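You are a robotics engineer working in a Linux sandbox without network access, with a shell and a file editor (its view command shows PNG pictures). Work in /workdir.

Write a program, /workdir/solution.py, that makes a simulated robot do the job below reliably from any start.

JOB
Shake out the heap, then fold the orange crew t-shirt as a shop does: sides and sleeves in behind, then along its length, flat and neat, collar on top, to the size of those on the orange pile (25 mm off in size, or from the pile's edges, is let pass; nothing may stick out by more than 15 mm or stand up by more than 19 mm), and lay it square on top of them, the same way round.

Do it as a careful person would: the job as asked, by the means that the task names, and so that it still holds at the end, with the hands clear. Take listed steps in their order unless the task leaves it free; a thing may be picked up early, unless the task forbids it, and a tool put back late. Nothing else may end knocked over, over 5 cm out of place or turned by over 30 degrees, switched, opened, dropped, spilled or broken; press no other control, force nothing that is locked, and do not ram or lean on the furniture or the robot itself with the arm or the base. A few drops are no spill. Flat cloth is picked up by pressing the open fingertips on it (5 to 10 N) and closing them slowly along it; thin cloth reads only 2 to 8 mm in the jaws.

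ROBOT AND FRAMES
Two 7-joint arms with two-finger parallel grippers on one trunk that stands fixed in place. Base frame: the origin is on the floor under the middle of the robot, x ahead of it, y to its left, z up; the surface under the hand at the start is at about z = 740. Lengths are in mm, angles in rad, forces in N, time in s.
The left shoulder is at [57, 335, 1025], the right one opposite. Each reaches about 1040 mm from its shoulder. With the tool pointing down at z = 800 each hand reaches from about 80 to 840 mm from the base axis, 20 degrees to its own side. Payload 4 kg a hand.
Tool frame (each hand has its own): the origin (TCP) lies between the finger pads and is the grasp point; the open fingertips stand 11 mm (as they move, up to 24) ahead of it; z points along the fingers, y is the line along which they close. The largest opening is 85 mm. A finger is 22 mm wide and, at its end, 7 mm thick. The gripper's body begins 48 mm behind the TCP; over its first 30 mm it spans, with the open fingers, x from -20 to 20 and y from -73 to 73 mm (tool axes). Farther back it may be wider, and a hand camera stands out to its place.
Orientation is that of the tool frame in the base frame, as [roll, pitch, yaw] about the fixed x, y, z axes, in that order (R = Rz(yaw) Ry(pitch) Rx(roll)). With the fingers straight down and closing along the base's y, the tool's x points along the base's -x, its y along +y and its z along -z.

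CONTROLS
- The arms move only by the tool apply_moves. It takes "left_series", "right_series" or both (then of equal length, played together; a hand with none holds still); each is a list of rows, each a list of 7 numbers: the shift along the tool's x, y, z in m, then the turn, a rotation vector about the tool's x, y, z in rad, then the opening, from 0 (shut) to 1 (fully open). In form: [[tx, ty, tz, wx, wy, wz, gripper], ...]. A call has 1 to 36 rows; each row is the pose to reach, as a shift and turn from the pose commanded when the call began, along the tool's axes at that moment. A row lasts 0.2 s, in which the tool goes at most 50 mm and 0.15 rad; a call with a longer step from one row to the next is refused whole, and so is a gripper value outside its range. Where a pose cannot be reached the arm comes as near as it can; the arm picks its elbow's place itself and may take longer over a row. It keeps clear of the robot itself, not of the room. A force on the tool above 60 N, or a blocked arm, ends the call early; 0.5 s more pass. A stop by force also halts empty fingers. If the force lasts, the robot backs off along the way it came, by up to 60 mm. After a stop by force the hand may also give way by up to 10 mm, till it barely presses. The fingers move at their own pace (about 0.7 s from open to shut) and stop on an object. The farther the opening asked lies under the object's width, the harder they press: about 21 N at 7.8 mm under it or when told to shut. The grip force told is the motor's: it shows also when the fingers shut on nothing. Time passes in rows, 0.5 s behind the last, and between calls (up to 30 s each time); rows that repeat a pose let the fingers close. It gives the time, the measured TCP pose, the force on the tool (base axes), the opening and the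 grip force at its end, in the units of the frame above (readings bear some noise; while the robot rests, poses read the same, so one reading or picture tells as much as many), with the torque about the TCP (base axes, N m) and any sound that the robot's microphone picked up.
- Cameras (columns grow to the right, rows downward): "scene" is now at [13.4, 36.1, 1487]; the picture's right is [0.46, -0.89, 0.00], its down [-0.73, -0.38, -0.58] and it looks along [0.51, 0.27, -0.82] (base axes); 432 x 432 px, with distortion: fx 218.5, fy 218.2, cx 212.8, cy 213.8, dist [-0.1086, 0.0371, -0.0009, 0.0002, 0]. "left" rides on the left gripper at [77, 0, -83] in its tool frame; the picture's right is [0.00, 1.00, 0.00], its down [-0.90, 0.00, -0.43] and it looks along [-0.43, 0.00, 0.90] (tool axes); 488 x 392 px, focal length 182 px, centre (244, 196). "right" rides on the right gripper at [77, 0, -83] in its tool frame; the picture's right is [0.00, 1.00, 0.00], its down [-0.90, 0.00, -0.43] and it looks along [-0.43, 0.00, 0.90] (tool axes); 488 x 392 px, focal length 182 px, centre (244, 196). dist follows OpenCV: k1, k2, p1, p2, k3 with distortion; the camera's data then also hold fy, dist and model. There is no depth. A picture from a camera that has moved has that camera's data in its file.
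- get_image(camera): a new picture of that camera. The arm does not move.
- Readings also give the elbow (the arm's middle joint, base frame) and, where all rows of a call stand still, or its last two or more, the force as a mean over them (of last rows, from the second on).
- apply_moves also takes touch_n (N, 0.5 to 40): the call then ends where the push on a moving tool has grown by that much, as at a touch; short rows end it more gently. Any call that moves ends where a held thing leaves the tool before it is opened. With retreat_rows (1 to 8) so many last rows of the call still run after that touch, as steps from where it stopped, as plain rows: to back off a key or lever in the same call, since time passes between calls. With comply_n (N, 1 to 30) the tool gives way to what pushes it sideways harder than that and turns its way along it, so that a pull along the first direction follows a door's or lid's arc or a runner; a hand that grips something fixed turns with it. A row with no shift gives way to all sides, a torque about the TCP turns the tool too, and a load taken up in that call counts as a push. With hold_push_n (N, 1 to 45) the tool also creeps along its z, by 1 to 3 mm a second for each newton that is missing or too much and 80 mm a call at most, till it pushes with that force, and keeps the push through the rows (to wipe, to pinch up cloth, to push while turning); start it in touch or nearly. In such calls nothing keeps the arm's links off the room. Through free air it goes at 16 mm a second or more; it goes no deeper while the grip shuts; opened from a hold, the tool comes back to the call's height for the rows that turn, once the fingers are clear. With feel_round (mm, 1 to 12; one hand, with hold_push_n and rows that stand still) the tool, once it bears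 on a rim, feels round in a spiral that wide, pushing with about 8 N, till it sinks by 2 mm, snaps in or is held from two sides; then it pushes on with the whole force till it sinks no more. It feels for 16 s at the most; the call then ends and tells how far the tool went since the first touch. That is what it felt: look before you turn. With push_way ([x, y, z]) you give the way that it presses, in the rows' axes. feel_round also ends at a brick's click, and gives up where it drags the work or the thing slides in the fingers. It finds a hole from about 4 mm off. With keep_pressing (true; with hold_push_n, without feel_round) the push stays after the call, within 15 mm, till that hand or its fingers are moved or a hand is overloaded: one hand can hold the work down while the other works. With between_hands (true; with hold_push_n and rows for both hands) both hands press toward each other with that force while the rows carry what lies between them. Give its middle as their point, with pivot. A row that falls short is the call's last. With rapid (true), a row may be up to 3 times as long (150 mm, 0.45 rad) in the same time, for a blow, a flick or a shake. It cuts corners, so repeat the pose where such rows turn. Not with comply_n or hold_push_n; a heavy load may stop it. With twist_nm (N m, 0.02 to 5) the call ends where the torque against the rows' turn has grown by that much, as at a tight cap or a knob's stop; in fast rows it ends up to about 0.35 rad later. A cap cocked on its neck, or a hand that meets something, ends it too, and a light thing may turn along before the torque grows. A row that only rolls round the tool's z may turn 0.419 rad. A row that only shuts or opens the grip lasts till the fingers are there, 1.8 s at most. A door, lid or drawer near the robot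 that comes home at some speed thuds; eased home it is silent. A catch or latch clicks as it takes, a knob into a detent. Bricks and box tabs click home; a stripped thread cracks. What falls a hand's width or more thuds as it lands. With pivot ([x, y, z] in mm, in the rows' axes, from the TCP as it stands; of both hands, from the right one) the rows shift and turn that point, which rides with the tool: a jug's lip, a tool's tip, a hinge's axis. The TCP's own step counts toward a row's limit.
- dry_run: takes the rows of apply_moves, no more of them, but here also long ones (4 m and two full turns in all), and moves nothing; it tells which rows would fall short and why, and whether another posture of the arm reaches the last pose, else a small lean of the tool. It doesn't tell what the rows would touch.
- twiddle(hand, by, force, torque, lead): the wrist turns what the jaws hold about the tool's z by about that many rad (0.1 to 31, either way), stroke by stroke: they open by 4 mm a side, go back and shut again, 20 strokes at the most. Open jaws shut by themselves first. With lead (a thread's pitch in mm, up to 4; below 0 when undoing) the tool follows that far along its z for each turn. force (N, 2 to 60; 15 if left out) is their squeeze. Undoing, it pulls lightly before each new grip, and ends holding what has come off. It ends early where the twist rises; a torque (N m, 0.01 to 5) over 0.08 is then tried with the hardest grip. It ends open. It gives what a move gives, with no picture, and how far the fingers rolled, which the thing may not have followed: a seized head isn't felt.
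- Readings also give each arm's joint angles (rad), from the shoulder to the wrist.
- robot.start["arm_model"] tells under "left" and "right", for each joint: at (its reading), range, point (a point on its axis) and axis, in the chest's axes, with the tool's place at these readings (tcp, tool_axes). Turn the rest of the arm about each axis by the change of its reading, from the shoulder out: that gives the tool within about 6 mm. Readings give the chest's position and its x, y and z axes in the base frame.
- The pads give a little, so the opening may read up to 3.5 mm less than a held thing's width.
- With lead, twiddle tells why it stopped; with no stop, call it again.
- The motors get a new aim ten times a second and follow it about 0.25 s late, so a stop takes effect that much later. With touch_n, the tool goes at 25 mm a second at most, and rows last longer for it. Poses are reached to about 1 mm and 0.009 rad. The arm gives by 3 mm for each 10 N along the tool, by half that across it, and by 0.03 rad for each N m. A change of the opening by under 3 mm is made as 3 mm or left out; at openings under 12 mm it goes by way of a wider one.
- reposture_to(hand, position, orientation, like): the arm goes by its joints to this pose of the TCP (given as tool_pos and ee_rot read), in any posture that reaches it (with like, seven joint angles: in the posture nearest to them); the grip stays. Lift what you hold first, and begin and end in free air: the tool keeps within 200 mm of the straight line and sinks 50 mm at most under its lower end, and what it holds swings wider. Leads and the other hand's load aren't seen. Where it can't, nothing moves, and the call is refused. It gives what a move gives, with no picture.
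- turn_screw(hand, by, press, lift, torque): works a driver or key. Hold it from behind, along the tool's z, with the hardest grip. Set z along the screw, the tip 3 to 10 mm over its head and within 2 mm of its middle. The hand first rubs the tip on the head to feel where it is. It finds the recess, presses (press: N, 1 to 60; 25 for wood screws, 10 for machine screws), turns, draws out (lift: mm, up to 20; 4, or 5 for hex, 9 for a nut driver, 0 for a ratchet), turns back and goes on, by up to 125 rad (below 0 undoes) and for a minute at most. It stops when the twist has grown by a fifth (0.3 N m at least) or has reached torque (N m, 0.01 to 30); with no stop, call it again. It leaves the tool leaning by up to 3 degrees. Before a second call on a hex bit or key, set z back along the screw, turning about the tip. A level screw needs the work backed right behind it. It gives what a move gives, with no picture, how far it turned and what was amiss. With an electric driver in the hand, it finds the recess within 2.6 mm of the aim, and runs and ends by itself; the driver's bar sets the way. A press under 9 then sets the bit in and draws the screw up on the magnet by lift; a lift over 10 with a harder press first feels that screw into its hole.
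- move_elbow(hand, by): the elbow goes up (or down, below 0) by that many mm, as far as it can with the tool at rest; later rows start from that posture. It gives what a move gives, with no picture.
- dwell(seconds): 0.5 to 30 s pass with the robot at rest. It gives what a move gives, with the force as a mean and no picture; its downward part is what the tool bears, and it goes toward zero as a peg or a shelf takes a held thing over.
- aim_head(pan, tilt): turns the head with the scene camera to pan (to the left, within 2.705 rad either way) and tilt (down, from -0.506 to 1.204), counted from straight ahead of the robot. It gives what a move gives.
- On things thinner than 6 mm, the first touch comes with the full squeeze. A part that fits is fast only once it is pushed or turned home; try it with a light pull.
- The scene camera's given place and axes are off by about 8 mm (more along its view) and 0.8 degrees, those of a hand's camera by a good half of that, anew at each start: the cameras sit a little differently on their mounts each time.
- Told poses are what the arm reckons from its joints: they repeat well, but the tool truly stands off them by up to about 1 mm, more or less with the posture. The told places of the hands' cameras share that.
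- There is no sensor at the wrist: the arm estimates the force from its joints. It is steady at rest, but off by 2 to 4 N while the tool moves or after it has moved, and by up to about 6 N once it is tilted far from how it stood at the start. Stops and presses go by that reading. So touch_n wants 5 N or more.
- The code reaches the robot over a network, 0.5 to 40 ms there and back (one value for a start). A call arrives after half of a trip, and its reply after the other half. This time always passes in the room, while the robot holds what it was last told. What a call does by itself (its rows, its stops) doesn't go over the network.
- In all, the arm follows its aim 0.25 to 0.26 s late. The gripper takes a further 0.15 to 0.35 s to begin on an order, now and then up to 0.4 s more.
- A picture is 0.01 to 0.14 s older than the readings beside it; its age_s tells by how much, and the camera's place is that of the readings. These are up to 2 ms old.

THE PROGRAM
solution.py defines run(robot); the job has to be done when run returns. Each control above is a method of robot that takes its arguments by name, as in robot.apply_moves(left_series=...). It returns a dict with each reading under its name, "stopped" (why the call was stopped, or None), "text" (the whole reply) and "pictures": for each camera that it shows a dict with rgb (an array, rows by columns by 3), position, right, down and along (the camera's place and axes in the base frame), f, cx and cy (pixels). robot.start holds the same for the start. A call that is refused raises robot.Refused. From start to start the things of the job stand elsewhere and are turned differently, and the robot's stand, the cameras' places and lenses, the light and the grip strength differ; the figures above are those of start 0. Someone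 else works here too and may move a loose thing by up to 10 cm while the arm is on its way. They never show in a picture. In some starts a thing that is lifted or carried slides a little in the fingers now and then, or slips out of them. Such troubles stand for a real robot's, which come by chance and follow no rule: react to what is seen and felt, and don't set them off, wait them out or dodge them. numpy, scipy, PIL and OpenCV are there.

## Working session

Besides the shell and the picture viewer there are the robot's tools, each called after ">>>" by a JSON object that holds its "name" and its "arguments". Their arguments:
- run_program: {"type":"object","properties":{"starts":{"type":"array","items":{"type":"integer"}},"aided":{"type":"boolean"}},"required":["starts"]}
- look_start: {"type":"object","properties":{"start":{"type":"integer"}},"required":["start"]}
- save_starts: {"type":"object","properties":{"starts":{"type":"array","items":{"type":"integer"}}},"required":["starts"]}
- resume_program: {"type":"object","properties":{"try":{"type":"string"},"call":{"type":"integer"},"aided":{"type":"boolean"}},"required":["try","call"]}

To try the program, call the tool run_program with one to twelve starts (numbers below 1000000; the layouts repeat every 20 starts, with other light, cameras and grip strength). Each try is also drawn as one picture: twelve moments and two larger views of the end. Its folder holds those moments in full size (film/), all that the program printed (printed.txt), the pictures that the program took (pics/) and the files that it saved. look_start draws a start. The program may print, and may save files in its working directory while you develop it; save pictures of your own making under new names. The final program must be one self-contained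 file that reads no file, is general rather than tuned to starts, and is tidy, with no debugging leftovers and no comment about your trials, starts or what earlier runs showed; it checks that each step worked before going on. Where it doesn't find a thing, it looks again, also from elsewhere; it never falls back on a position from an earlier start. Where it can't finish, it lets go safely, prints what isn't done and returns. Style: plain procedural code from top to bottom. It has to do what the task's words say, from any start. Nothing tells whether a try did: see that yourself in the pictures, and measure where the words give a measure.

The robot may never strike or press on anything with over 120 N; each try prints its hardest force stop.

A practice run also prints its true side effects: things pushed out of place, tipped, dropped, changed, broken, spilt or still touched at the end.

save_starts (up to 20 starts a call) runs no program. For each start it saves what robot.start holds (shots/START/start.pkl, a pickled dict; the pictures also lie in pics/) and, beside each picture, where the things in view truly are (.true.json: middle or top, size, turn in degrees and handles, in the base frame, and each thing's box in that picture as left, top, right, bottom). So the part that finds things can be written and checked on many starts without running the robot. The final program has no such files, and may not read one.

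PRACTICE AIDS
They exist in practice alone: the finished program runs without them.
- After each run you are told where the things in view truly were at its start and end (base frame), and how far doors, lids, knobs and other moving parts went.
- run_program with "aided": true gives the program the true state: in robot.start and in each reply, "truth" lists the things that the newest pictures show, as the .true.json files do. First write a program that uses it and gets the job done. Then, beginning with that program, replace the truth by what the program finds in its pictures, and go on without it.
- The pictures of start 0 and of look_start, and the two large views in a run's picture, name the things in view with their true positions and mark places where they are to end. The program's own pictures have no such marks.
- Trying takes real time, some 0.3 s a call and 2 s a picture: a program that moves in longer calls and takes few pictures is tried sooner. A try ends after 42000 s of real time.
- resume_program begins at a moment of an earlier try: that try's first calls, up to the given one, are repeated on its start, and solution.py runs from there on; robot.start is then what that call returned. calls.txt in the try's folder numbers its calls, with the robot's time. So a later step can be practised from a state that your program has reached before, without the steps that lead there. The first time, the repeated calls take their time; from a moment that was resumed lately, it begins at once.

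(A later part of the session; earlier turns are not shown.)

```bash
cd /workdir; cat src/f_fold.py
```

```text
# ---------------------------------------------------------------- folding

SIDE_LEVELS = np.linspace(20, 615, 44)  # the levels above the hem at which the sides' creases are checked


def arch(first, target, start, end, height, rise=400.0):
    """Poses along an arch on which a flap hangs without pulling, turning from one orientation to another."""
    (tilt, yaw), (last_tilt, last_yaw) = tilt_and_yaw(start), tilt_and_yaw(end)
    return [tips_on(first + share * (target - first), TABLE + height + min(0.42 * distance(target, first) * np.sin(np.pi * share), rise),
                    rotation(tilt + share * (last_tilt - tilt)) @ pointing(yaw + share * wrapped(last_yaw - yaw)))
            for share in np.linspace(0.125, 1, 8)]


def swing_over(arches):
    """Carry what the hands hold along an arch for each, slowing down at the end."""
    legs = [dict(zip(arches, poses)) for poses in zip(*arches.values())]
    carry(list(arches), *legs[:-1], {**legs[-1], "speed": 200.0}, {}, speed=450.0)


def fold_over(anchor, crease, outward, grips, slack, ending, layers, rise=400.0):
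    """Carry what the hands hold over a crease's places in an anchored frame, till the cloth folds there, and let go.

    grips are the places where the held cloth would lie flat, slack is what the bend takes up on the way
    of each hand, and ending gives the last orientation of a hand that has to turn with the cloth.
    The middle of a side's crease is drawn in when it is taut and bulges when it is slack, which the right hand evens out.
    """
    start, out = {hand: state[hand]["axes"] for hand in HANDS}, turned(outward, anchor["angle"])
    ends = placed(follow(anchor, snap("scene")), crease[[0, len(crease) // 2, -1]])
    along, half = unit(ends[2] - ends[0]), distance(ends[0], ends[2]) / 2
    targets = {hand: mirrored(grips[hand], line) + slack[hand] * out for hand, line in zip(HANDS, (ends[:2], ends[1:]))}
    way_back, first = {hand: [] for hand in HANDS}, 0
    for _ in range(4):
        arches = {hand: arch(grips[hand], targets[hand], start[hand], ending.get(hand, table_axes(hand, targets[hand], None, 0.55)),
                             LAYER * layers + 12, rise) for hand in HANDS}
        swing_over({hand: way_back[hand] + arches[hand][first:] for hand in HANDS})
        picture = snap("scene")
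        frame = follow(anchor, picture)
        gaps = edge_gaps(picture, placed(frame, crease), np.tile(out, (len(crease), 1)), TABLE + 1.6 * layers, 70)
        bow = bow_of(gaps)
        short = {hand: np.polyval(bow, np.clip((targets[hand] - ends[1]) @ along / half, -0.85, 0.85)) for hand in HANDS}
        waist = bow[0] if outward[0] else 0.0
        log("short", short, waist, gaps[::3])  # DEV
        overdrawn = min(short.values()) < -11 or waist > 11
        if max(short.values()) < 8 and waist > -12 and not overdrawn:
            break
        for hand in HANDS:
            targets[hand] = targets[hand] - np.clip(1.9 * short[hand], -80, 80) * out
        targets["right"] -= np.clip(2.5 * waist, -30, 50) * (abs(waist) > 8) * along
        first = 3 if overdrawn else 6
        way_back = {hand: arches[hand][-2:first - 2:-1] for hand in HANDS}
    move(shifted(HANDS, -7 * UP), speed=150.0)
    let_go(HANDS, -38 * out, 24.0)
    return frame


def held_places():
    return {hand: fingertips(hand)[:2] for hand in HANDS}


def open_flap(shirt, fit):
    """Turn the folded corner of the hem out, so that the shirt lies open; the left hand keeps it.

    The corner is found by the hem's stitching and the shadow of the side's edge.
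    """
    stitch = 208 + faint_line(shirt["picture"], fit, np.array([208, 430]), np.array([0, -150]), [1, 0], 33, [(-7, 0.5), (0, -1), (7, 0.5)])
    edge = 480 + faint_line(shirt["picture"], fit, np.array([180, 480]), np.array([-110, 0]), [0, 1], 48, [(-4, 1), (3, -1)])
    log("flap", stitch, edge)  # DEV
    spot, target = placed(fit, [stitch - 3, edge - 17]), placed(fit, [-168, 30])
    pinch({"left": spot}, {"left": table_axes("left", spot, 1.5)}, placed(fit, [0, 247]), 25.0, layers=5.1, force=2.0, thickness=(1.7, 4.0))
    swing_over({"left": arch(spot, target, state["left"]["axes"], table_axes("left", target), 42)})
    anchor = anchored(fit, shirt, [1, 0.55], 262)
    if follow(anchor, snap("scene"))["in place"] < 0.35 and not MOCK:
        raise Setback("the shirt did not open flat")
    return anchor


def strip_width(up):
    """How wide the shirt is folded: a little narrower toward the hem, which is to lie hidden."""
    return state["pile"]["size"][1] + np.interp(up, [0, 320, 620], [-38, -16, -16])


def fold_right_side(frame):
    """Fold the side whose sleeve and corner the hands hold onto the back.

    A hand that stands far out holds the sleeve's end, low down. Nearer in it holds the sleeve's top,
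    and the loose end rolls into the fold and swells it, so that the fold is tucked in farther there.
    """
    across, up = unplaced(frame, held_places()["right"])
    loose = np.interp(across, [-266, -254], [0, 1])
    sleeve = [across, 497 + loose * (up - 509)]
    crease = np.c_[loose * np.interp(SIDE_LEVELS, [150, 480], [0, 10]) - strip_width(SIDE_LEVELS) / 2, SIDE_LEVELS]
    log("sleeve", across, up, sleeve)  # DEV
    return fold_over(frame, crease, [-1, 0], {"left": placed(frame, [-212, 20]), "right": placed(frame, sleeve)},
                     {"left": 34, "right": 38}, {"right": pointing(1.1, 0.55, 1.25)}, 5)


def fold_left_side(frame):
    """Fold the other side onto the back, so that the strip is as wide as the pile."""
    shirt = look()
    fit = settle(frame, *resample(shirt["outline"], 4))
    log_fit(fit, shirt)  # DEV
    middles = edges_across(unplaced(fit, shirt["outline"]), -1, SIDE_LEVELS) + strip_width(SIDE_LEVELS) / 2
    middle = np.percentile(middles[SIDE_LEVELS > 320], 25)
    crease = np.c_[middle + strip_width(SIDE_LEVELS) / 2, SIDE_LEVELS]
    points = {"right": best_spot(shirt, fit, "right", [1, 0.5], 16), "left": best_spot(shirt, fit, "left", [1, -1], 16)}
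    log("side", points, middles[::3], middle)  # DEV
    if abs(middle) > 70 or points["left"][0] - crease[0, 0] < 40 or points["right"][0] - crease[-1, 0] < 90:
        raise Setback("the shirt does not lie with one side folded and the other out")
    spots = {hand: placed(fit, points[hand]) for hand in HANDS}
    pinch(spots, {hand: table_axes(hand, spots[hand], None, lean) for hand, lean in zip(HANDS, (0.58, 0.86))}, placed(fit, [0, 300]), 38.0)
    return fold_over(anchored(fit, shirt, [-1, 0], -60), crease, [1, 0], held_places(), {"left": 10, "right": 48},
                     {"right": pointing(-0.5, 0.35, 1.1)}, 6)


def strip_in(shirt, fit, length):
    """The pattern's frame, set on the middle of the upper part of a shirt folded to about a length, and the outline in it."""
    local = unplaced(fit, shirt["outline"])
    low, high = local[:, 1].min(), local[:, 1].max()
    sides = [edges_across(local, side, np.linspace(max(low + 30, high - 330), high - 65, 12)) for side in (-1, 1)]
    log("strip", [edges_across(local, side, np.linspace(low + 40, high - 65, 7)) for side in (-1, 1)], low, high)  # DEV
    if abs(high - low - length) > 85 or abs(np.median(sides[1] - sides[0]) - state["pile"]["size"][1]) > 70:
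        raise Setback("a fold did not give the size that it should")
    frame = {"origin": placed(fit, [np.median(np.mean(sides, axis=0)), 0]), "angle": fit["angle"]}
    return frame, unplaced(frame, shirt["outline"])


def fold_length(frame):
    """Fold the hem up over the back, so that the packet is as long as those on the pile."""
    shirt = look()
    frame, local = strip_in(shirt, frame, LENGTH)
    level, bearing = local[:, 1].max() - state["pile"]["size"][0] + 8, frame["angle"] - np.pi / 2
    hem = np.median(local[local[:, 1] < local[:, 1].min() + 45, 1])
    sides = [np.polyval(edge_line(local, side, (hem + 35, hem + 115)), hem + 19) for side in (-1, 1)]
    spots = {}
    for hand in HANDS:
        across = np.mean(sides) + SIDE[hand] * max((sides[1] - sides[0]) / 2 - 30, 88)
        spot = placed(frame, [across, edge_at(local, across, -1) + 19])
        spots[hand] = spot - 1.15 * max(distance(spot, SHOULDER[hand][:2]) - 1015, 0) * heading(bearing)
    log("hem", hem, sides, level)  # DEV
    pinch(spots, {hand: table_axes(hand, spots[hand]) for hand in HANDS}, placed(frame, [0, 130]), 76.0, layers=3, force=9.0, tilt=0.1)
    aside = turned([np.mean(sides), 0], frame["angle"])
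    ending = {hand: pointing(bearing - SIDE[hand] * 2.3, 0.45, bearing - SIDE[hand] * 2.1) for hand in HANDS}
    return fold_over(anchored(frame, shirt, [0, 1], level + 90), np.linspace([110, level], [-110, level], 30), [0, -1],
                     {hand: spot - aside for hand, spot in held_places().items()}, {"left": 32, "right": 36}, ending, 12, 28.0)


def at_fold(hand, bearing, pitch=0.0):
    """A hand that leans in from the packet's side, closes across its fold, and is pitched toward a bearing."""
    return rotation(at_height(pitch * heading(bearing - np.pi / 2), 0)) @ pointing(bearing - SIDE[hand] * 1.52, 0.62)


def holding(grip, middle, z, bearing, slope=0.0):
    """Both hands at the packet's fold, to either side of a point; the packet runs down from it, sloping toward a bearing."""
    toward_collar = at_height(np.sin(slope) * heading(bearing), -np.cos(slope))
    offset = at_height(grip["half"] * heading(bearing + np.pi / 2), 0) + grip["stagger"] * toward_collar
    choices = []
    for pitch in np.arange(0, 1.55, 0.04):
        axes = {hand: at_fold(hand, bearing, pitch) for hand in HANDS}
        poses = {hand: {"at": at_height(middle, z) + SIDE[hand] * offset - tips_ahead(5) * axes[hand][:, 2], "axes": axes[hand]} for hand in HANDS}
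        strain = sum(max(abs(wrist_span(hand, *poses[hand].values()) - 510) - 180, 0) for hand in HANDS)
        choices.append((strain + 20 * abs(pitch - 0.47 * slope), poses))
    return min(choices, key=lambda choice: choice[0])[1]


def lift_onto_pile(frame):
    """Lift the packet by its fold, and lay it on the pile with its front up and its collar away."""
    find_pile(state["pile"]["origin"])
    packet, pile = shirt_in([picture_from_above(placed(frame, [0, 490]))], TABLE + 16), state["pile"]
    frame, local = strip_in(packet, frame, pile["size"][0])
    sides = [edges_across(local, side, local[:, 1].min() + np.array([30, 40])).mean() for side in (-1, 1)]
    across = {hand: np.mean(sides) + SIDE[hand] * (pile["size"][1] / 2 - 72) for hand in HANDS}
    crease = {hand: edge_at(local, across[hand], -1) for hand in HANDS}
    length = local[:, 1].max() - (crease["left"] + crease["right"]) / 2
    log("packet", sides, crease, length)  # DEV
    spots = {hand: placed(frame, [across[hand], crease[hand] + 18]) for hand in HANDS}
    start, bearing = (spots["left"] + spots["right"]) / 2, frame["angle"] - np.pi / 2
    pinch(spots, {hand: at_fold(hand, bearing) for hand in HANDS}, packet["middle"], 64.0, layers=3, tilt=0.16, thickness=(5.0, JAWS))
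    grip = {"half": (across["left"] - across["right"]) / 2, "stagger": (crease["left"] - crease["right"]) / 2}
    clear, way = pile["top"] + length + 25, -(length - 15) * heading(bearing)
    rising = [holding(grip, start + 0.7 * (1 - np.cos(phase)) * way, TABLE + 25 + (length - 15) * np.sin(phase), bearing, phase - 1.57)
              for phase in (0.4, 0.8, 1.2, 1.57)]
    far, near = length / 2 + 18, -length / 2 + 23
    course = [(far, length + 25, 0.0), (far, length - 10, 0.0), (far - 40, length - 40, 0.1), (far - 120, length - 115, 0.4),
              (near + 120, 135, 0.9), (near + 40, 60, 1.3), (near, 22, 1.5)]
    legs = [holding(grip, placed(pile, [along, 0]), pile["top"] + height, pile["angle"], slope) for along, height, slope in course]
    carry(HANDS, *rising, holding(grip, start + 0.5 * way, clear, bearing), legs[0], {"rows": 2}, speed=350.0)
    peek("over pile")  # DEV
    carry(HANDS, *legs[1:], {}, speed=250.0)
    let_go(HANDS, -48 * heading(pile["angle"]), 30.0)
    move({"left": in_air("left", (450, 250, 1100))}, speed=650.0)


def bumps_on_pile():
    """The places where the laid shirt stands up from its usual level, and by how much; the highest first."""
    pile = state["pile"]
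    pictures = [picture_from_above(pile["origin"] + [0, aside]) for aside in (60, -60)]
    places = placed(pile, np.stack(np.meshgrid(np.arange(-165, 150, 1.5), np.arange(-112, 113, 1.5), indexing="ij"), -1))
    heights = heights_at(pictures, places, pile["top"] + np.arange(-10, 70, 2.0))
    log("heights", np.percentile(heights, [5, 50, 95, 100]))  # DEV
    heights, bumps = heights - np.median(heights), []
    for _ in range(VARIANT["pats"]):
        top = np.unravel_index(heights.argmax(), heights.shape)
        bumps.append((places[top], heights[top]))
        heights[np.linalg.norm(places - places[top], axis=-1) < 42] = 0
    log("bumps", [[*unplaced(pile, place), height] for place, height in bumps])  # DEV
    return bumps


def pat_flat():
    """Press down whatever stands up from the laid shirt; gives the height of the highest bump that is left."""
    for enough in VARIANT["enough"]:
        bumps = bumps_on_pile()
        if bumps[0][1] < enough:
            return bumps[0][1]
        legs = []
        for place in [place for place, height in bumps if height > 7]:
            high, low = ({"right": {**tips_on(place, state["pile"]["top"] + z, table_axes("right", place), 22), "open": 22.0}} for z in (62, VARIANT["pat"]))
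            legs += [high, {**low, "speed": 130.0}, {}, high]
        move(legs[0], {}, speed=650.0)
        move(*legs[1:], speed=400.0)


def overhang():
    """How far the cloth reaches beyond the pile's near, right, far and left edge."""
    pile = state["pile"]
    found = patches(orange_at([picture_from_above(pile["origin"])], at_height(GRID, pile["top"] + 6)), GRID, 40000)
    local = unplaced(pile, min(found, key=lambda patch: distance(patch["middle"], pile["origin"]))["outline"])
    return np.r_[-local.min(0), local.max(0)] - np.tile(pile["size"] / 2, 2)
```

```bash
cd /workdir; cat src/g_run.py src/z_dev.py
```

```text
# ---------------------------------------------------------------- the job

def check_time():
    if state["reply"]["clock"] > TIME_LIMIT:
        raise DeadEnd("the shirt would not lie flat in the time")


def find_pile(spot):
    """Look for the pile near a spot and then elsewhere, till it is seen from straight above."""
    elsewhere = [(480.0, -380.0), (760.0, -380.0), (620.0, -50.0)]
    for _ in range(7):
        found = patches(orange_at([picture_from_above(spot)], at_height(GRID, TABLE + 32)), GRID, 40000)
        if found:
            pile = rectangle_of(min(found, key=lambda patch: patch["middle"][1])["outline"])
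            spot, last = pile["origin"], spot
            if distance(spot, last) < 25:
                state["pile"] = {**pile, "top": TABLE + 39}
                log("pile", state["pile"])  # DEV
                return
        elif elsewhere:
            spot = np.array(elsewhere.pop(0))
    raise DeadEnd("the orange pile is not to be seen")


def free_hands(keep_right=False):
    """Set down what the hands hold, and take them up open; the right hand may keep its hold."""
    hands = ["left"] if keep_right and holds("right") else HANDS
    aloft = [hand for hand in HANDS if holds(hand) and state[hand]["at"][2] > TABLE + 120]
    try:
        if hands == HANDS and len(aloft) == 2:
            span = min(hands_apart(), 500)
            move(abreast(np.array([450.0, 330.0]), 1100, span, 0.0), abreast(np.array([700.0, 330.0]), TABLE + 110, span, 0.0))
        elif hands == HANDS and aloft:
            hand, other = aloft[0], OTHER[aloft[0]]
            move(shifted([other], 60 * UP), {other: in_air(other, at_height(DRAWING[hand][2], 1080)), hand: in_air(hand, [480, 280, 1300])},
                 {hand: in_air(hand, [620, 280, TABLE + 130])})
    except Setback as setback:
        print("Letting go where the hands are, as", setback)
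    hands = [hand for hand in hands if holds(hand) or state[hand]["at"][2] < TABLE + 150]
    if hands:
        let_go(hands)


def begin(robot):
    state.update(robot=robot, reply=robot.start, tries=0, head={}, yaws={"left": 0.0, "right": 0.0})
    for hand in HANDS:
        state[hand] = {**measured(hand), "open": JAWS}
    unwound = {hand: azimuth(hand, state[hand]["at"]) - SIDE[hand] * robot.start[hand + "_joint angles"][6] / 2 for hand in HANDS}
    move({hand: {"at": state[hand]["at"] + 60 * UP, "axes": pointing(unwound[hand])} for hand in HANDS},
         {"left": camera_over("left", (560, 480), 1250), "right": camera_over("right", (590, -250), 1230, 0.0, 0.15)}, speed=650.0)
    note(robot.aim_head(pan=0.3, tilt=0.6))
    find_pile(np.array([620.0, -250.0]))


def persist(step, frame):
    """Run a step that begins with a look; where it is set back, let go and run it once more."""
    try:
        return step(frame)
    except Setback as setback:
        print("Once more, as", setback)
        log("SETBACK", setback)  # DEV
        free_hands()
        return step(frame)


def fold_and_lay():
    """Shake the shirt out, fold it and lay it on the pile, beginning anew whenever it loses its shape."""
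    for setbacks in range(12):
        try:
            if setbacks:
                check_time()
                free_hands(keep_right=setbacks % 3 > 0)
            frame = fold_right_side(open_flap(*shake_out()))
            frame = persist(fold_left_side, frame)
            frame = persist(fold_length, frame)
            return persist(lift_onto_pile, frame)
        except Setback as setback:
            print("Beginning anew, as", setback)
            log("SETBACK", setback)  # DEV
    raise DeadEnd("the shirt lost its shape again and again")


def clear_hands():
    try:
        free_hands()
        go_and_look({hand: {**in_air(hand, PARKED[hand]), "open": JAWS} for hand in HANDS})
    except Setback as setback:
        print("The hands may not be clear:", setback)


def run(robot):
    missing = "the shirt is not folded and laid on the pile"
    try:
        begin(robot)
        fold_and_lay()
        missing = "the shirt on the pile is not flattened and checked"
        state["all"] = True  # DEV
        bump, beyond = pat_flat(), overhang()
        log("END", bump, beyond)  # DEV
        finale()  # DEV
    except (Setback, DeadEnd) as reason:
        print("Not done: %s, as %s." % (missing, reason))
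        return clear_hands()
    print("The shirt lies folded on the pile, at most %.0f mm beyond its edges and %.0f mm uneven." % (max(beyond.max(), 0), bump))
    if beyond.max() > 25 or bump > 19:
        print("Not done: it does not lie as square and flat as asked.")


import os, re, time
START = int(re.findall(r"\d+", os.getcwd())[-1])
TIME_LIMIT = float(os.environ.get("TL", 70))
MOCK = "/local/" in os.getcwd()
K = int(os.environ.get("VAR", START)) % 12
VARIANT = dict(enough=((9, 99), (8, 10, 99))[K % 2], pat=(12, 7)[K // 2 % 2], pats=(4, 6)[K % 2])
T0 = time.time()
LOG = open("log.txt", "w", buffering=1)


def brief(x):
    if isinstance(x, dict):
        return "{" + " ".join("%s=%s" % (k, brief(v)) for k, v in x.items()) + "}"
    if isinstance(x, (np.ndarray, list, tuple)):
        return "[" + ",".join(brief(v) for v in x) + "]"
    return ("%.0f" if abs(x) > 8 else "%.2f") % x if isinstance(x, (float, np.floating)) else str(x)


def log(*a):
    print("%.1f" % state["reply"]["clock"], *[brief(x) for x in a], file=LOG)


def trace(rows, r):
    import inspect
    who = [f.function for f in inspect.stack()[2:8] if f.function not in ("move", "play", "carry", "go_and_look", "<module>")][:2]
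    log("  .", "<".join(who), len(next(iter(rows.values()))), *["| %s %s F%s w%.1f lag%.0f q%s" % (h[0], brief(r[h + "_tool_pos"]), np.round(r[h + "_wrist_force"]).astype(int).tolist(), r[h + "_gripper_width"], lag(h, rows[h][-1]), np.round(r[h + "_joint angles"], 1).tolist()) for h in rows], r["stopped"] or "", "t%d" % (time.time() - T0))
    state.setdefault("tape", []).append({h: [(p["at"].tolist(), p["axes"].tolist(), p["open"]) for p in v] for h, v in rows.items()})
    if "/local/" in os.getcwd():
        import json
        json.dump(state["tape"], open("tape.json", "w"))


def trace_truth(camera, r):
    if camera == "scene":
        import json
        state.setdefault("arms", []).append({k: np.asarray(v).tolist() for k, v in state["reply"].items() if k.endswith(("_elbow", "_tool_pos", "_ee_rot"))})
        json.dump(state["arms"], open("arms.json", "w"))
    t = r.get("truth") or []
    t = t["things"] if isinstance(t, dict) else t
    log("  pic", camera, *[{k: v for k, v in th.items() if k not in ("name", "box")} for th in t if camera != "right" or state.get("all") if th["name"].startswith("orange") or state.get("all")])


def log_fit(fit, shirt):
    log("FIT", dict(score=fit["score"], origin=fit["origin"], angle=wrapped(fit["angle"]), ink=fit["ink"], face=fit.get("face"), area=shirt["area"] / 1000, neck=share_met(fit, (-85, 85), (600, 700)),
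                    sh=[share_met(fit, (s * 85, s * 200), (600, 700)) for s in (-1, 1)], sl=[share_met(fit, (s * 200, s * 400), (380, 700)) for s in (-1, 1)],
                    side=[share_met(fit, (s * 235, s * 260), (30, 370)) for s in (-1, 1)], hem=[share_met(fit, (s * 150, s * 250), (0, 100)) for s in (-1, 1)]))


def peek(tag, both=False):
    log(tag)
    snap("scene")


def profile(tag):
    log(tag)
    state["all"] = tag == "end"
    snap("scene")


def finale():
    pile = state["pile"]
    go_and_look({"left": camera_over("left", pile["origin"] + [-60, 400], 1000, -1.3, 0.75)})
    snap("left")


def from_flat(robot):
    begin(robot)
    fit = {"origin": np.array([930.0, 250.0]), "angle": np.pi / 2 + 0.07, "score": 0, "ink": 0}
    shirt = look()
    fit = settle(fit, *resample(shirt["outline"], 4))
    spots = {"left": placed(fit, [-222, 20]), "right": placed(fit, [-330, 520])}
    pinch(spots, {"left": table_axes("left", spots["left"]), "right": table_axes("right", spots["right"], -0.68)}, placed(fit, [0, 300]), 40.0)
    frame = fold_right_side(anchored(fit, shirt, [1, 0.55], 262))
    lift_onto_pile(fold_length(fold_left_side(frame)))
    log("END", pat_flat(), overhang())
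```

```bash
cd /workdir; cat src/c_vision.py src/d_fit.py
```

```text
# ---------------------------------------------------------------- pictures

CELL = 3.0
GRID = np.stack(np.meshgrid(np.arange(150, 1050, CELL), np.arange(-620, 840, CELL), indexing="ij"), -1)
ORANGE = 0.19


def snap(camera):
    """A picture, with how orange each pixel is and which pixels the hand's open fingers leave free."""
    reply = state["robot"].get_image(camera=camera)
    trace_truth(camera, reply)  # DEV
    picture = prepared(reply["pictures"][camera], camera)
    return {**picture, **state["head"]} if camera == "scene" else picture


def prepared(picture, camera):
    colour = cv2.GaussianBlur(picture["rgb"].astype(np.float32), (0, 0), 0.6)
    rows, columns = np.indices(colour.shape[:2])
    below, aside = rows - picture["cy"], np.abs(columns - picture["cx"])
    free = (below < 22 + 0.4 * np.maximum(aside - 115, 0)) | ((aside < 48) & (below < 105)) | (camera == "scene")
    return {**picture, "free": free.astype(np.float32), "shade": np.log(colour[..., 0] + 10),
            "orange": (colour[..., 0] - colour[..., 2]) / (colour.sum(-1) + 20)}


def pixels(picture, points):
    """Columns and rows at which points appear; off the picture for those that do not."""
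    ray = np.asarray(points, float) - picture["position"]
    depth = np.maximum(ray @ picture["along"], 1.0)
    x, y = ray @ picture["right"] / depth, ray @ picture["down"] / depth
    r2 = x * x + y * y
    k1, k2, p1, p2, k3 = picture["dist"] if picture.get("dist") is not None else np.zeros(5)
    gain = 1 + k1 * r2 + k2 * r2 ** 2 + k3 * r2 ** 3
    column = picture["cx"] + picture["f"] * (x * gain + 2 * p1 * x * y + p2 * (r2 + 2 * x * x))
    row = picture["cy"] + picture.get("fy", picture["f"]) * (y * gain + p1 * (r2 + 2 * y * y) + 2 * p2 * x * y)
    return [np.where((depth < 20) | (r2 > 3.5), -9, value).astype(np.float32) for value in (column, row)]


def orange_at(pictures, points):
    """How orange a grid of points looks in the first picture that shows each; zero where none does."""
    orange = np.zeros(points.shape[:2], np.float32)
    for picture in reversed(pictures):
        place = pixels(picture, points)
        shown = cv2.remap(picture["free"], *place, cv2.INTER_LINEAR) > 0.99
        orange = np.where(shown, cv2.remap(picture["orange"], *place, cv2.INTER_LINEAR), orange)
    return orange


def patches(orange, places, smallest):
    """The orange patches of a grid: outline, area, middle and the places of the lettering on each."""
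    cell = distance(places[0, 0], places[0, 1])
    level = max(ORANGE, 0.5 * np.median(orange[orange > ORANGE])) if np.any(orange > ORANGE) else ORANGE
    mask = cv2.morphologyEx((orange > level).astype(np.uint8), cv2.MORPH_OPEN, np.ones((3, 3), np.uint8))
    found = []
    for contour in cv2.findContours(mask, cv2.RETR_EXTERNAL, cv2.CHAIN_APPROX_NONE)[0]:
        filled = cv2.fillPoly(np.zeros_like(mask), [contour], 1)
        if filled.sum() * cell ** 2 > smallest:
            inner = cv2.erode(filled, np.ones((9, 9), np.uint8)) > 0
            pale = inner & (orange < 0.8 * np.median(orange[filled > 0]))
            found.append({"outline": places[contour[:, 0, 1], contour[:, 0, 0]], "area": filled.sum() * cell ** 2,
                          "middle": places[filled > 0].mean(0), "lettering": places[pale]})
    return found


def shirt_in(pictures, z=TABLE + 4):
    """The shirt as it lies on the table, told apart from the pile."""
    orange = orange_at(pictures, at_height(GRID, z))
    orange[np.all(np.abs(unplaced(state["pile"], GRID)) < state["pile"]["size"] / 2 + [35, 25], -1)] = 0
    found = [patch for patch in patches(orange, GRID, 4000) if patch["outline"][:, 1].max() > state["pile"]["origin"][1] + 100]
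    if not found:
        raise Setback("the shirt is not to be seen on the table")
    return max(found, key=lambda patch: patch["area"])


def hanging_in(picture, below, across):
    """The cloth that hangs in the upright plane through a point, as (offset along across, height)."""
    places = np.stack(np.meshgrid(np.arange(-520, 520, 4.0), np.arange(TABLE - 120, below[2] + 40, 4.0), indexing="ij"), -1)
    points = at_height(below, 0) + places[..., :1] * at_height(across, 0) + places[..., 1:] * UP
    orange = orange_at([picture], points)
    ray = points - picture["position"]
    for z in (TABLE, state["pile"]["top"]):
        behind = picture["position"][:2] + ray[..., :2] * (z - picture["position"][2]) / np.minimum(ray[..., 2:], -1)
        orange[np.all(np.abs(unplaced(state["pile"], behind)) < state["pile"]["size"] / 2 + 32, -1)] = 0
    found = [patch for patch in patches(orange, places, 9000) if patch["outline"][:, 1].max() > below[2] - 300]
    if not found:
        raise Setback("no cloth hangs from the hands")
    return max(found, key=lambda patch: patch["area"])


def rectangle_of(outline):
    """The frame of an oblong patch: its middle, the bearing of its long side and its size."""
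    corners = cv2.boxPoints(cv2.minAreaRect(outline.astype(np.float32))).astype(float)
    long_side = max(corners[1] - corners[0], corners[2] - corners[1], key=np.linalg.norm)
    frame = {"origin": corners.mean(0), "angle": wrapped(2 * angle_of(long_side)) / 2}
    for _ in range(3):
        local = unplaced(frame, outline)
        half = np.ptp(local, axis=0) / 2
        sides = [np.polyfit(*local[(np.abs(local[:, 0]) < 0.7 * half[0]) & (s * local[:, 1] > 0)].T, 1) for s in (-1, 1)]
        frame = {"origin": placed(frame, [(local[:, 0].min() + local[:, 0].max()) / 2, (sides[0][1] + sides[1][1]) / 2]),
                 "angle": frame["angle"] + (sides[0][0] + sides[1][0]) / 2}
    return {**frame, "size": np.array([2 * half[0], sides[1][1] - sides[0][1]])}


def tip_of(outline, direction, inset):
    """A place to pinch, just inside the outline's farthest point in a direction."""
    tip = outline[np.argmax(outline @ direction)]
    near = outline[np.linalg.norm(outline - tip, axis=1) < 50]
    return tip - inset * unit(unit(tip - near.mean(0)) + 0.5 * np.asarray(direction))


def behind_arms(picture, points):
    """Which of these points an arm may hide from the head's camera."""
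    links = []
    for hand in HANDS:
        pose = measured(hand)
        joints = [SHOULDER[hand], state["reply"][hand + "_elbow"],
                  *(pose["at"] + pose["axes"] @ point for point in ([0, 0, -HAND_LENGTH], [40, 0, -170], [25, 0, -70]))]
        links += [np.linspace(first, second, 14) for first, second in zip(joints, joints[1:])]
    arms, rays = np.vstack(links) - picture["position"], points - picture["position"]
    along = rays @ arms.T / np.linalg.norm(rays, axis=1, keepdims=True)
    return ((arms ** 2).sum(1) - along ** 2).min(1) < 66 ** 2


def edge_gaps(picture, points, normals, z, reach):
    """How far out along each normal the cloth's edge lies from each point; NaN where none shows."""
    steps = np.arange(-reach, reach + 1, 2.0)
    orange = orange_at([picture], at_height(points[:, None] + steps[:, None] * normals[:, None], z))
    level = 0.5 * np.median(orange[orange > ORANGE]) if np.any(orange > ORANGE) else ORANGE
    ends = (orange[:, :-1] > level) & (orange[:, 1:] <= level)
    last = ends.shape[1] - 1 - ends[:, ::-1].argmax(1)
    inside, outside = (orange[np.arange(len(points)), last + step] for step in (0, 1))
    shown = ends.any(1) & ~behind_arms(picture, at_height(points + steps[last, None] * normals, z))
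    return np.where(shown, steps[last] + 2 * (inside - level) / np.maximum(inside - outside, 1e-6), np.nan)


def bow_of(gaps):
    """The parabola through gaps that are spaced from -1 to 1; some of them are NaN and some are stray."""
    seen = np.isfinite(gaps)
    if seen.sum() < 6:
        return np.zeros(3)
    rows, curve = np.vander(np.linspace(-1, 1, len(gaps))[seen], 3), np.array([0, 0, np.median(gaps[seen])])
    for width in (30, 20, 12, 9):
        weighted = rows.T / (1 + ((gaps[seen] - rows @ curve) / width) ** 2) ** 2
        curve = np.linalg.solve(weighted @ rows + np.diag([0.2, 0.05, 1e-6]), weighted @ gaps[seen])
    return curve


def adjust_head_camera(shirt):
    """Correct the head camera's place, so that it sees the shirt's outline where the hand's camera does."""
    picture = snap("scene")
    rim, normals = resample(shirt["outline"], 10)
    gaps = edge_gaps(picture, rim, normals, TABLE + 4, 36)
    rim, normals, gaps = (values[np.isfinite(gaps)] for values in (rim, normals, gaps))
    rays = at_height(rim + gaps[:, None] * normals, TABLE + 4) - picture["position"]

    def misses(change):
        place, ways = picture["position"] + 8 * change[:3], rays @ rotation(0.012 * change[3:]).T
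        hits = place + ways * (TABLE + 4 - place[2]) / ways[:, 2:]
        return ((hits[:, :2] - rim) * normals).sum(1)

    effects = np.stack([misses(step) - misses(np.zeros(6)) for step in np.eye(6)], 1)
    change = np.zeros(6)
    for width in (20, 12, 8, 6, 4, 4, 3, 3):
        weighted = effects.T / (1 + (misses(change) / width) ** 2) ** 2
        change -= np.linalg.solve(weighted @ effects + 30 * np.eye(6), weighted @ misses(change) + 30 * change)
    log("head", change, len(gaps), np.mean(np.abs(misses(change)) < 3))  # DEV
    state["head"] = {"position": picture["position"] + 8 * change[:3],
                     **{axis: rotation(0.012 * change[3:]) @ picture[axis] for axis in ("right", "down", "along")}}


def faint_line(picture, frame, start, along, across, reach, marks):
    """How far across from a start a faint line on the cloth lies; marks pairs offsets from it with their brightness."""
    offsets, lengths = np.arange(-reach - 10, reach + 11.0), np.linspace(0, 1, 45)
    responses = []
    for slope in np.arange(-14, 15, 2):
        local = start + lengths[:, None, None] * (along + slope * np.array(across)) + offsets[:, None] * across
        shade = cv2.remap(picture["shade"], *pixels(picture, at_height(placed(frame, local), TABLE + 8)), cv2.INTER_LINEAR)
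        response = sum(weight * np.roll(gaussian_filter1d(shade, 1.5, axis=1), -offset, axis=1) for offset, weight in marks)
        responses.append(np.sort(response, axis=0)[8:-8].mean(0)[10:-10])
    log("faint", np.max(responses) * 100, np.max(responses) / np.std(responses))  # DEV
    return np.max(responses, axis=0).argmax() - reach


def heights_at(pictures, places, levels):
    """The height of the cloth over a grid of places: the level at which two pictures, side by side, show the same grain.

    Where they match at no level, the lowest is given.
    """
    def blurred(image, width):
        return cv2.GaussianBlur(image, (0, 0), width)

    grains = [picture["shade"] - gaussian_filter1d(picture["shade"], 2, axis=1) for picture in pictures]
    grains = [grain / np.sqrt(blurred(grain ** 2, 2.5) + 2e-5) for grain in grains]
    likeness = []
    for z in levels:
        a, b = (cv2.remap(grain, *pixels(picture, at_height(places, z)), cv2.INTER_CUBIC) for grain, picture in zip(grains, pictures))
        likeness.append(blurred(a * b, 5) / np.sqrt(blurred(a * a, 5) * blurred(b * b, 5) + 1e-9))
    best = np.where(np.max(likeness, axis=0) > 0.45, np.argmax(likeness, axis=0), 0).astype(np.uint8)
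    return blurred(levels[cv2.medianBlur(best, 9)], 2)


# ---------------------------------------------------------------- the shirt's pattern

# Half the outline of the shirt lying flat, as (across from the middle, up from the hem).
HALF_PATTERN = np.array([(0, 656), (25, 657), (50, 662), (75, 673), (140, 641), (210, 616), (371, 515),
                         (298, 391), (250, 398), (243, 0), (0, 0)], float)
PATTERN = np.vstack([HALF_PATTERN[::-1], HALF_PATTERN[1:-1] * [-1, 1]])
HALF_WIDTH, LENGTH, LETTERING = 243.0, 673.0, 457.0


def resample(polygon, step, smooth=7.0):
    """Evenly spaced points round a closed polygon, and their outward normals."""
    closed = np.vstack([polygon, polygon[:1]]).astype(float)
    along = np.r_[0, np.cumsum(np.linalg.norm(np.diff(closed, axis=0), axis=1))]
    marks = np.linspace(0, along[-1], max(int(along[-1] / step), 8), endpoint=False)
    points = np.stack([np.interp(marks, along, closed[:, k]) for k in (0, 1)], 1)
    tangent = gaussian_filter1d(points, smooth / step, axis=0, order=1, mode="wrap")
    normals = np.sign(cv2.contourArea(points.astype(np.float32), True)) * tangent[:, ::-1] * [1, -1]
    return points, normals / (np.linalg.norm(normals, axis=1, keepdims=True) + 1e-9)


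EDGE, EDGE_NORMALS = resample(PATTERN, 10)
EDGE_WEIGHT = np.where(EDGE[:, 1] < 380, 0.55, np.where(np.abs(EDGE[:, 0]) < 90, 2.0, 1.2))


def settle(fit, rim, normals):
    """Slide and turn the pattern onto a rim, noting how well each point of its edge is met."""
    fit, tree = dict(fit), cKDTree(np.hstack([rim, 22 * normals]))
    for width in (24, 18, 14, 12, 10, 10, 10):
        points = placed(fit, EDGE)
        far, i = tree.query(np.hstack([points, 22 * turned(EDGE_NORMALS, fit["angle"])]))
        fit["met"] = np.exp(-0.5 * (far / width) ** 2)
        weight = fit["met"] + 1e-6
        middle = weight @ points / weight.sum()
        arm = points - middle
        rows = np.c_[normals[i], (arm[:, 0] * normals[i, 1] - arm[:, 1] * normals[i, 0]) / 200]
        gap = ((rim[i] - points) * normals[i]).sum(1)
        step = np.linalg.solve(rows.T @ (rows * weight[:, None]) + 0.3 * np.eye(3), rows.T @ (gap * weight))
        fit["origin"] = turned(fit["origin"] - middle, step[2] / 200) + middle + step[:2]
        fit["angle"] += step[2] / 200
    return fit


def depth_in(polygon, points):
    """How far each point lies inside the polygon; below zero outside."""
    polygon = np.asarray(polygon, np.float32)
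    return np.array([cv2.pointPolygonTest(polygon, (float(x), float(y)), True) for x, y in points])


def filling(outline, step):
    low = outline.min(0)
    mask = np.zeros(((outline.max(0) - low) / step).astype(int) + 2, np.uint8)
    cv2.fillPoly(mask, [np.round((outline - low) / step).astype(np.int32)[:, ::-1]], 1)
    return np.argwhere(mask) * step + low


def best_spot(shirt, frame, hand, direction, margin, reach=1005.0):
    """The place that the hand reaches, a margin inside the outline, that lies farthest in a direction of the frame."""
    places = filling(shirt["outline"], CELL)
    places = places[(cKDTree(shirt["outline"]).query(places)[0] > margin) & within_reach(hand, places, reach)]
    if not len(places):
        raise Setback("the shirt is out of reach")
    local = unplaced(frame, places)
    return local[np.argmax(local @ direction)]


def fit_pattern(shirt):
    """The pose of the pattern that explains most of the outline of a partly open shirt."""
    rim, normals = resample(shirt["outline"], 4)
    guesses = []
    for angle in np.arange(0, 2 * np.pi, 0.07):
        i, j = np.nonzero(turned(EDGE_NORMALS, angle) @ normals[::2].T > 0.94)
        cells = np.round((rim[::2][j] - turned(EDGE - [0, LETTERING], angle)[i]) / 12).astype(int)
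        low = cells.min(0)
        votes = np.zeros(cells.max(0) - low + 1, np.float32)
        np.add.at(votes, tuple((cells - low).T), EDGE_WEIGHT[i])
        votes = cv2.GaussianBlur(votes, (0, 0), 0.9)
        best = np.unravel_index(votes.argmax(), votes.shape)
        guesses.append((votes.max(), angle, (best + low) * 12.0 - turned([0, LETTERING], angle)))
    inner = filling(shirt["outline"], 15)
    fits = []
    for _, angle, origin in sorted(guesses, key=lambda guess: -guess[0])[:36]:
        fit = settle({"angle": angle, "origin": origin}, rim, normals)
        spill = np.mean(depth_in(PATTERN, unplaced(fit, inner)) < -15)
        in_band = np.all(np.abs(unplaced(fit, shirt["lettering"]) - [0, LETTERING]) < [110, 40], axis=1)
        fit["ink"] = in_band.sum() * CELL ** 2
        fit["score"] = 10 * fit["met"] @ EDGE_WEIGHT - 2500 * spill + min(fit["ink"] / 8, 150)
        fits.append(fit)
    return max(fits, key=lambda fit: fit["score"])


def anchored(frame, shirt, direction, level):
    """The frame, tied to the part of the outline that lies beyond a level in one of its directions."""
    rim, normals = resample(unplaced(frame, shirt["outline"]), 8)
    part = rim @ direction > level
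    return {**frame, "rim": rim[part], "normals": normals[part]}


def follow(frame, picture):
    """Where an anchored frame has slid to, as the head's camera sees it, and what share of its rim is in place."""
    rim, normals = placed(frame, frame["rim"]), turned(frame["normals"], frame["angle"])
    gaps, middle = edge_gaps(picture, rim, normals, TABLE + 5, 44), rim.mean(0)
    effects = np.c_[normals, (turned(rim - middle, np.pi / 2) * normals).sum(1) / 200]
    step = np.zeros(3)
    for width in (25, 16, 11, 8, 6, 6):
        weight = np.nan_to_num(1 / (1 + ((gaps - effects @ step) / width) ** 2) ** 2)
        step = np.linalg.solve(effects.T * weight @ effects + np.diag([1.5, 1.5, 25]), effects.T * weight @ np.nan_to_num(gaps))
    in_view = max(np.sum(~behind_arms(picture, at_height(rim, TABLE))), 20)
    log("follow", step, weight.sum(), in_view, len(rim))  # DEV
    return {**frame, "origin": turned(frame["origin"] - middle, step[2] / 200) + middle + step[:2],
            "angle": frame["angle"] + step[2] / 200, "in place": weight.sum() / in_view}


def share_met(fit, across, up):
    """How well the shirt follows the pattern's edge within a range across and a range up."""
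    part = (EDGE[:, 0] >= min(across)) & (EDGE[:, 0] <= max(across)) & (EDGE[:, 1] >= up[0]) & (EDGE[:, 1] <= up[1])
    return float(fit["met"][part].mean())


def edges_across(local, side, levels):
    """How far across the outline's left (side 1) or right (-1) edge lies at some levels up."""
    bands = [side * local[np.abs(local[:, 1] - level) < 8, 0] for level in levels]
    if sum(len(band) > 0 for band in bands) < 0.8 * len(bands):
        raise Setback("the shirt has lost its shape")
    return np.interp(levels, *np.transpose([(level, side * band.max()) for level, band in zip(levels, bands) if len(band)]))


def edge_line(local, side, up):
    """Slope and offset of that edge within a range up."""
    levels = np.linspace(*up, 12)
    return np.polyfit(levels, edges_across(local, side, levels), 1)


def edge_at(local, across, sense):
    """How far up (sense 1) or down (-1) the outline reaches at a place across."""
    near = local[np.abs(local[:, 0] - across) < 12, 1]
    if not len(near):
        raise Setback("the shirt has lost its shape")
    return sense * np.max(sense * near)
```

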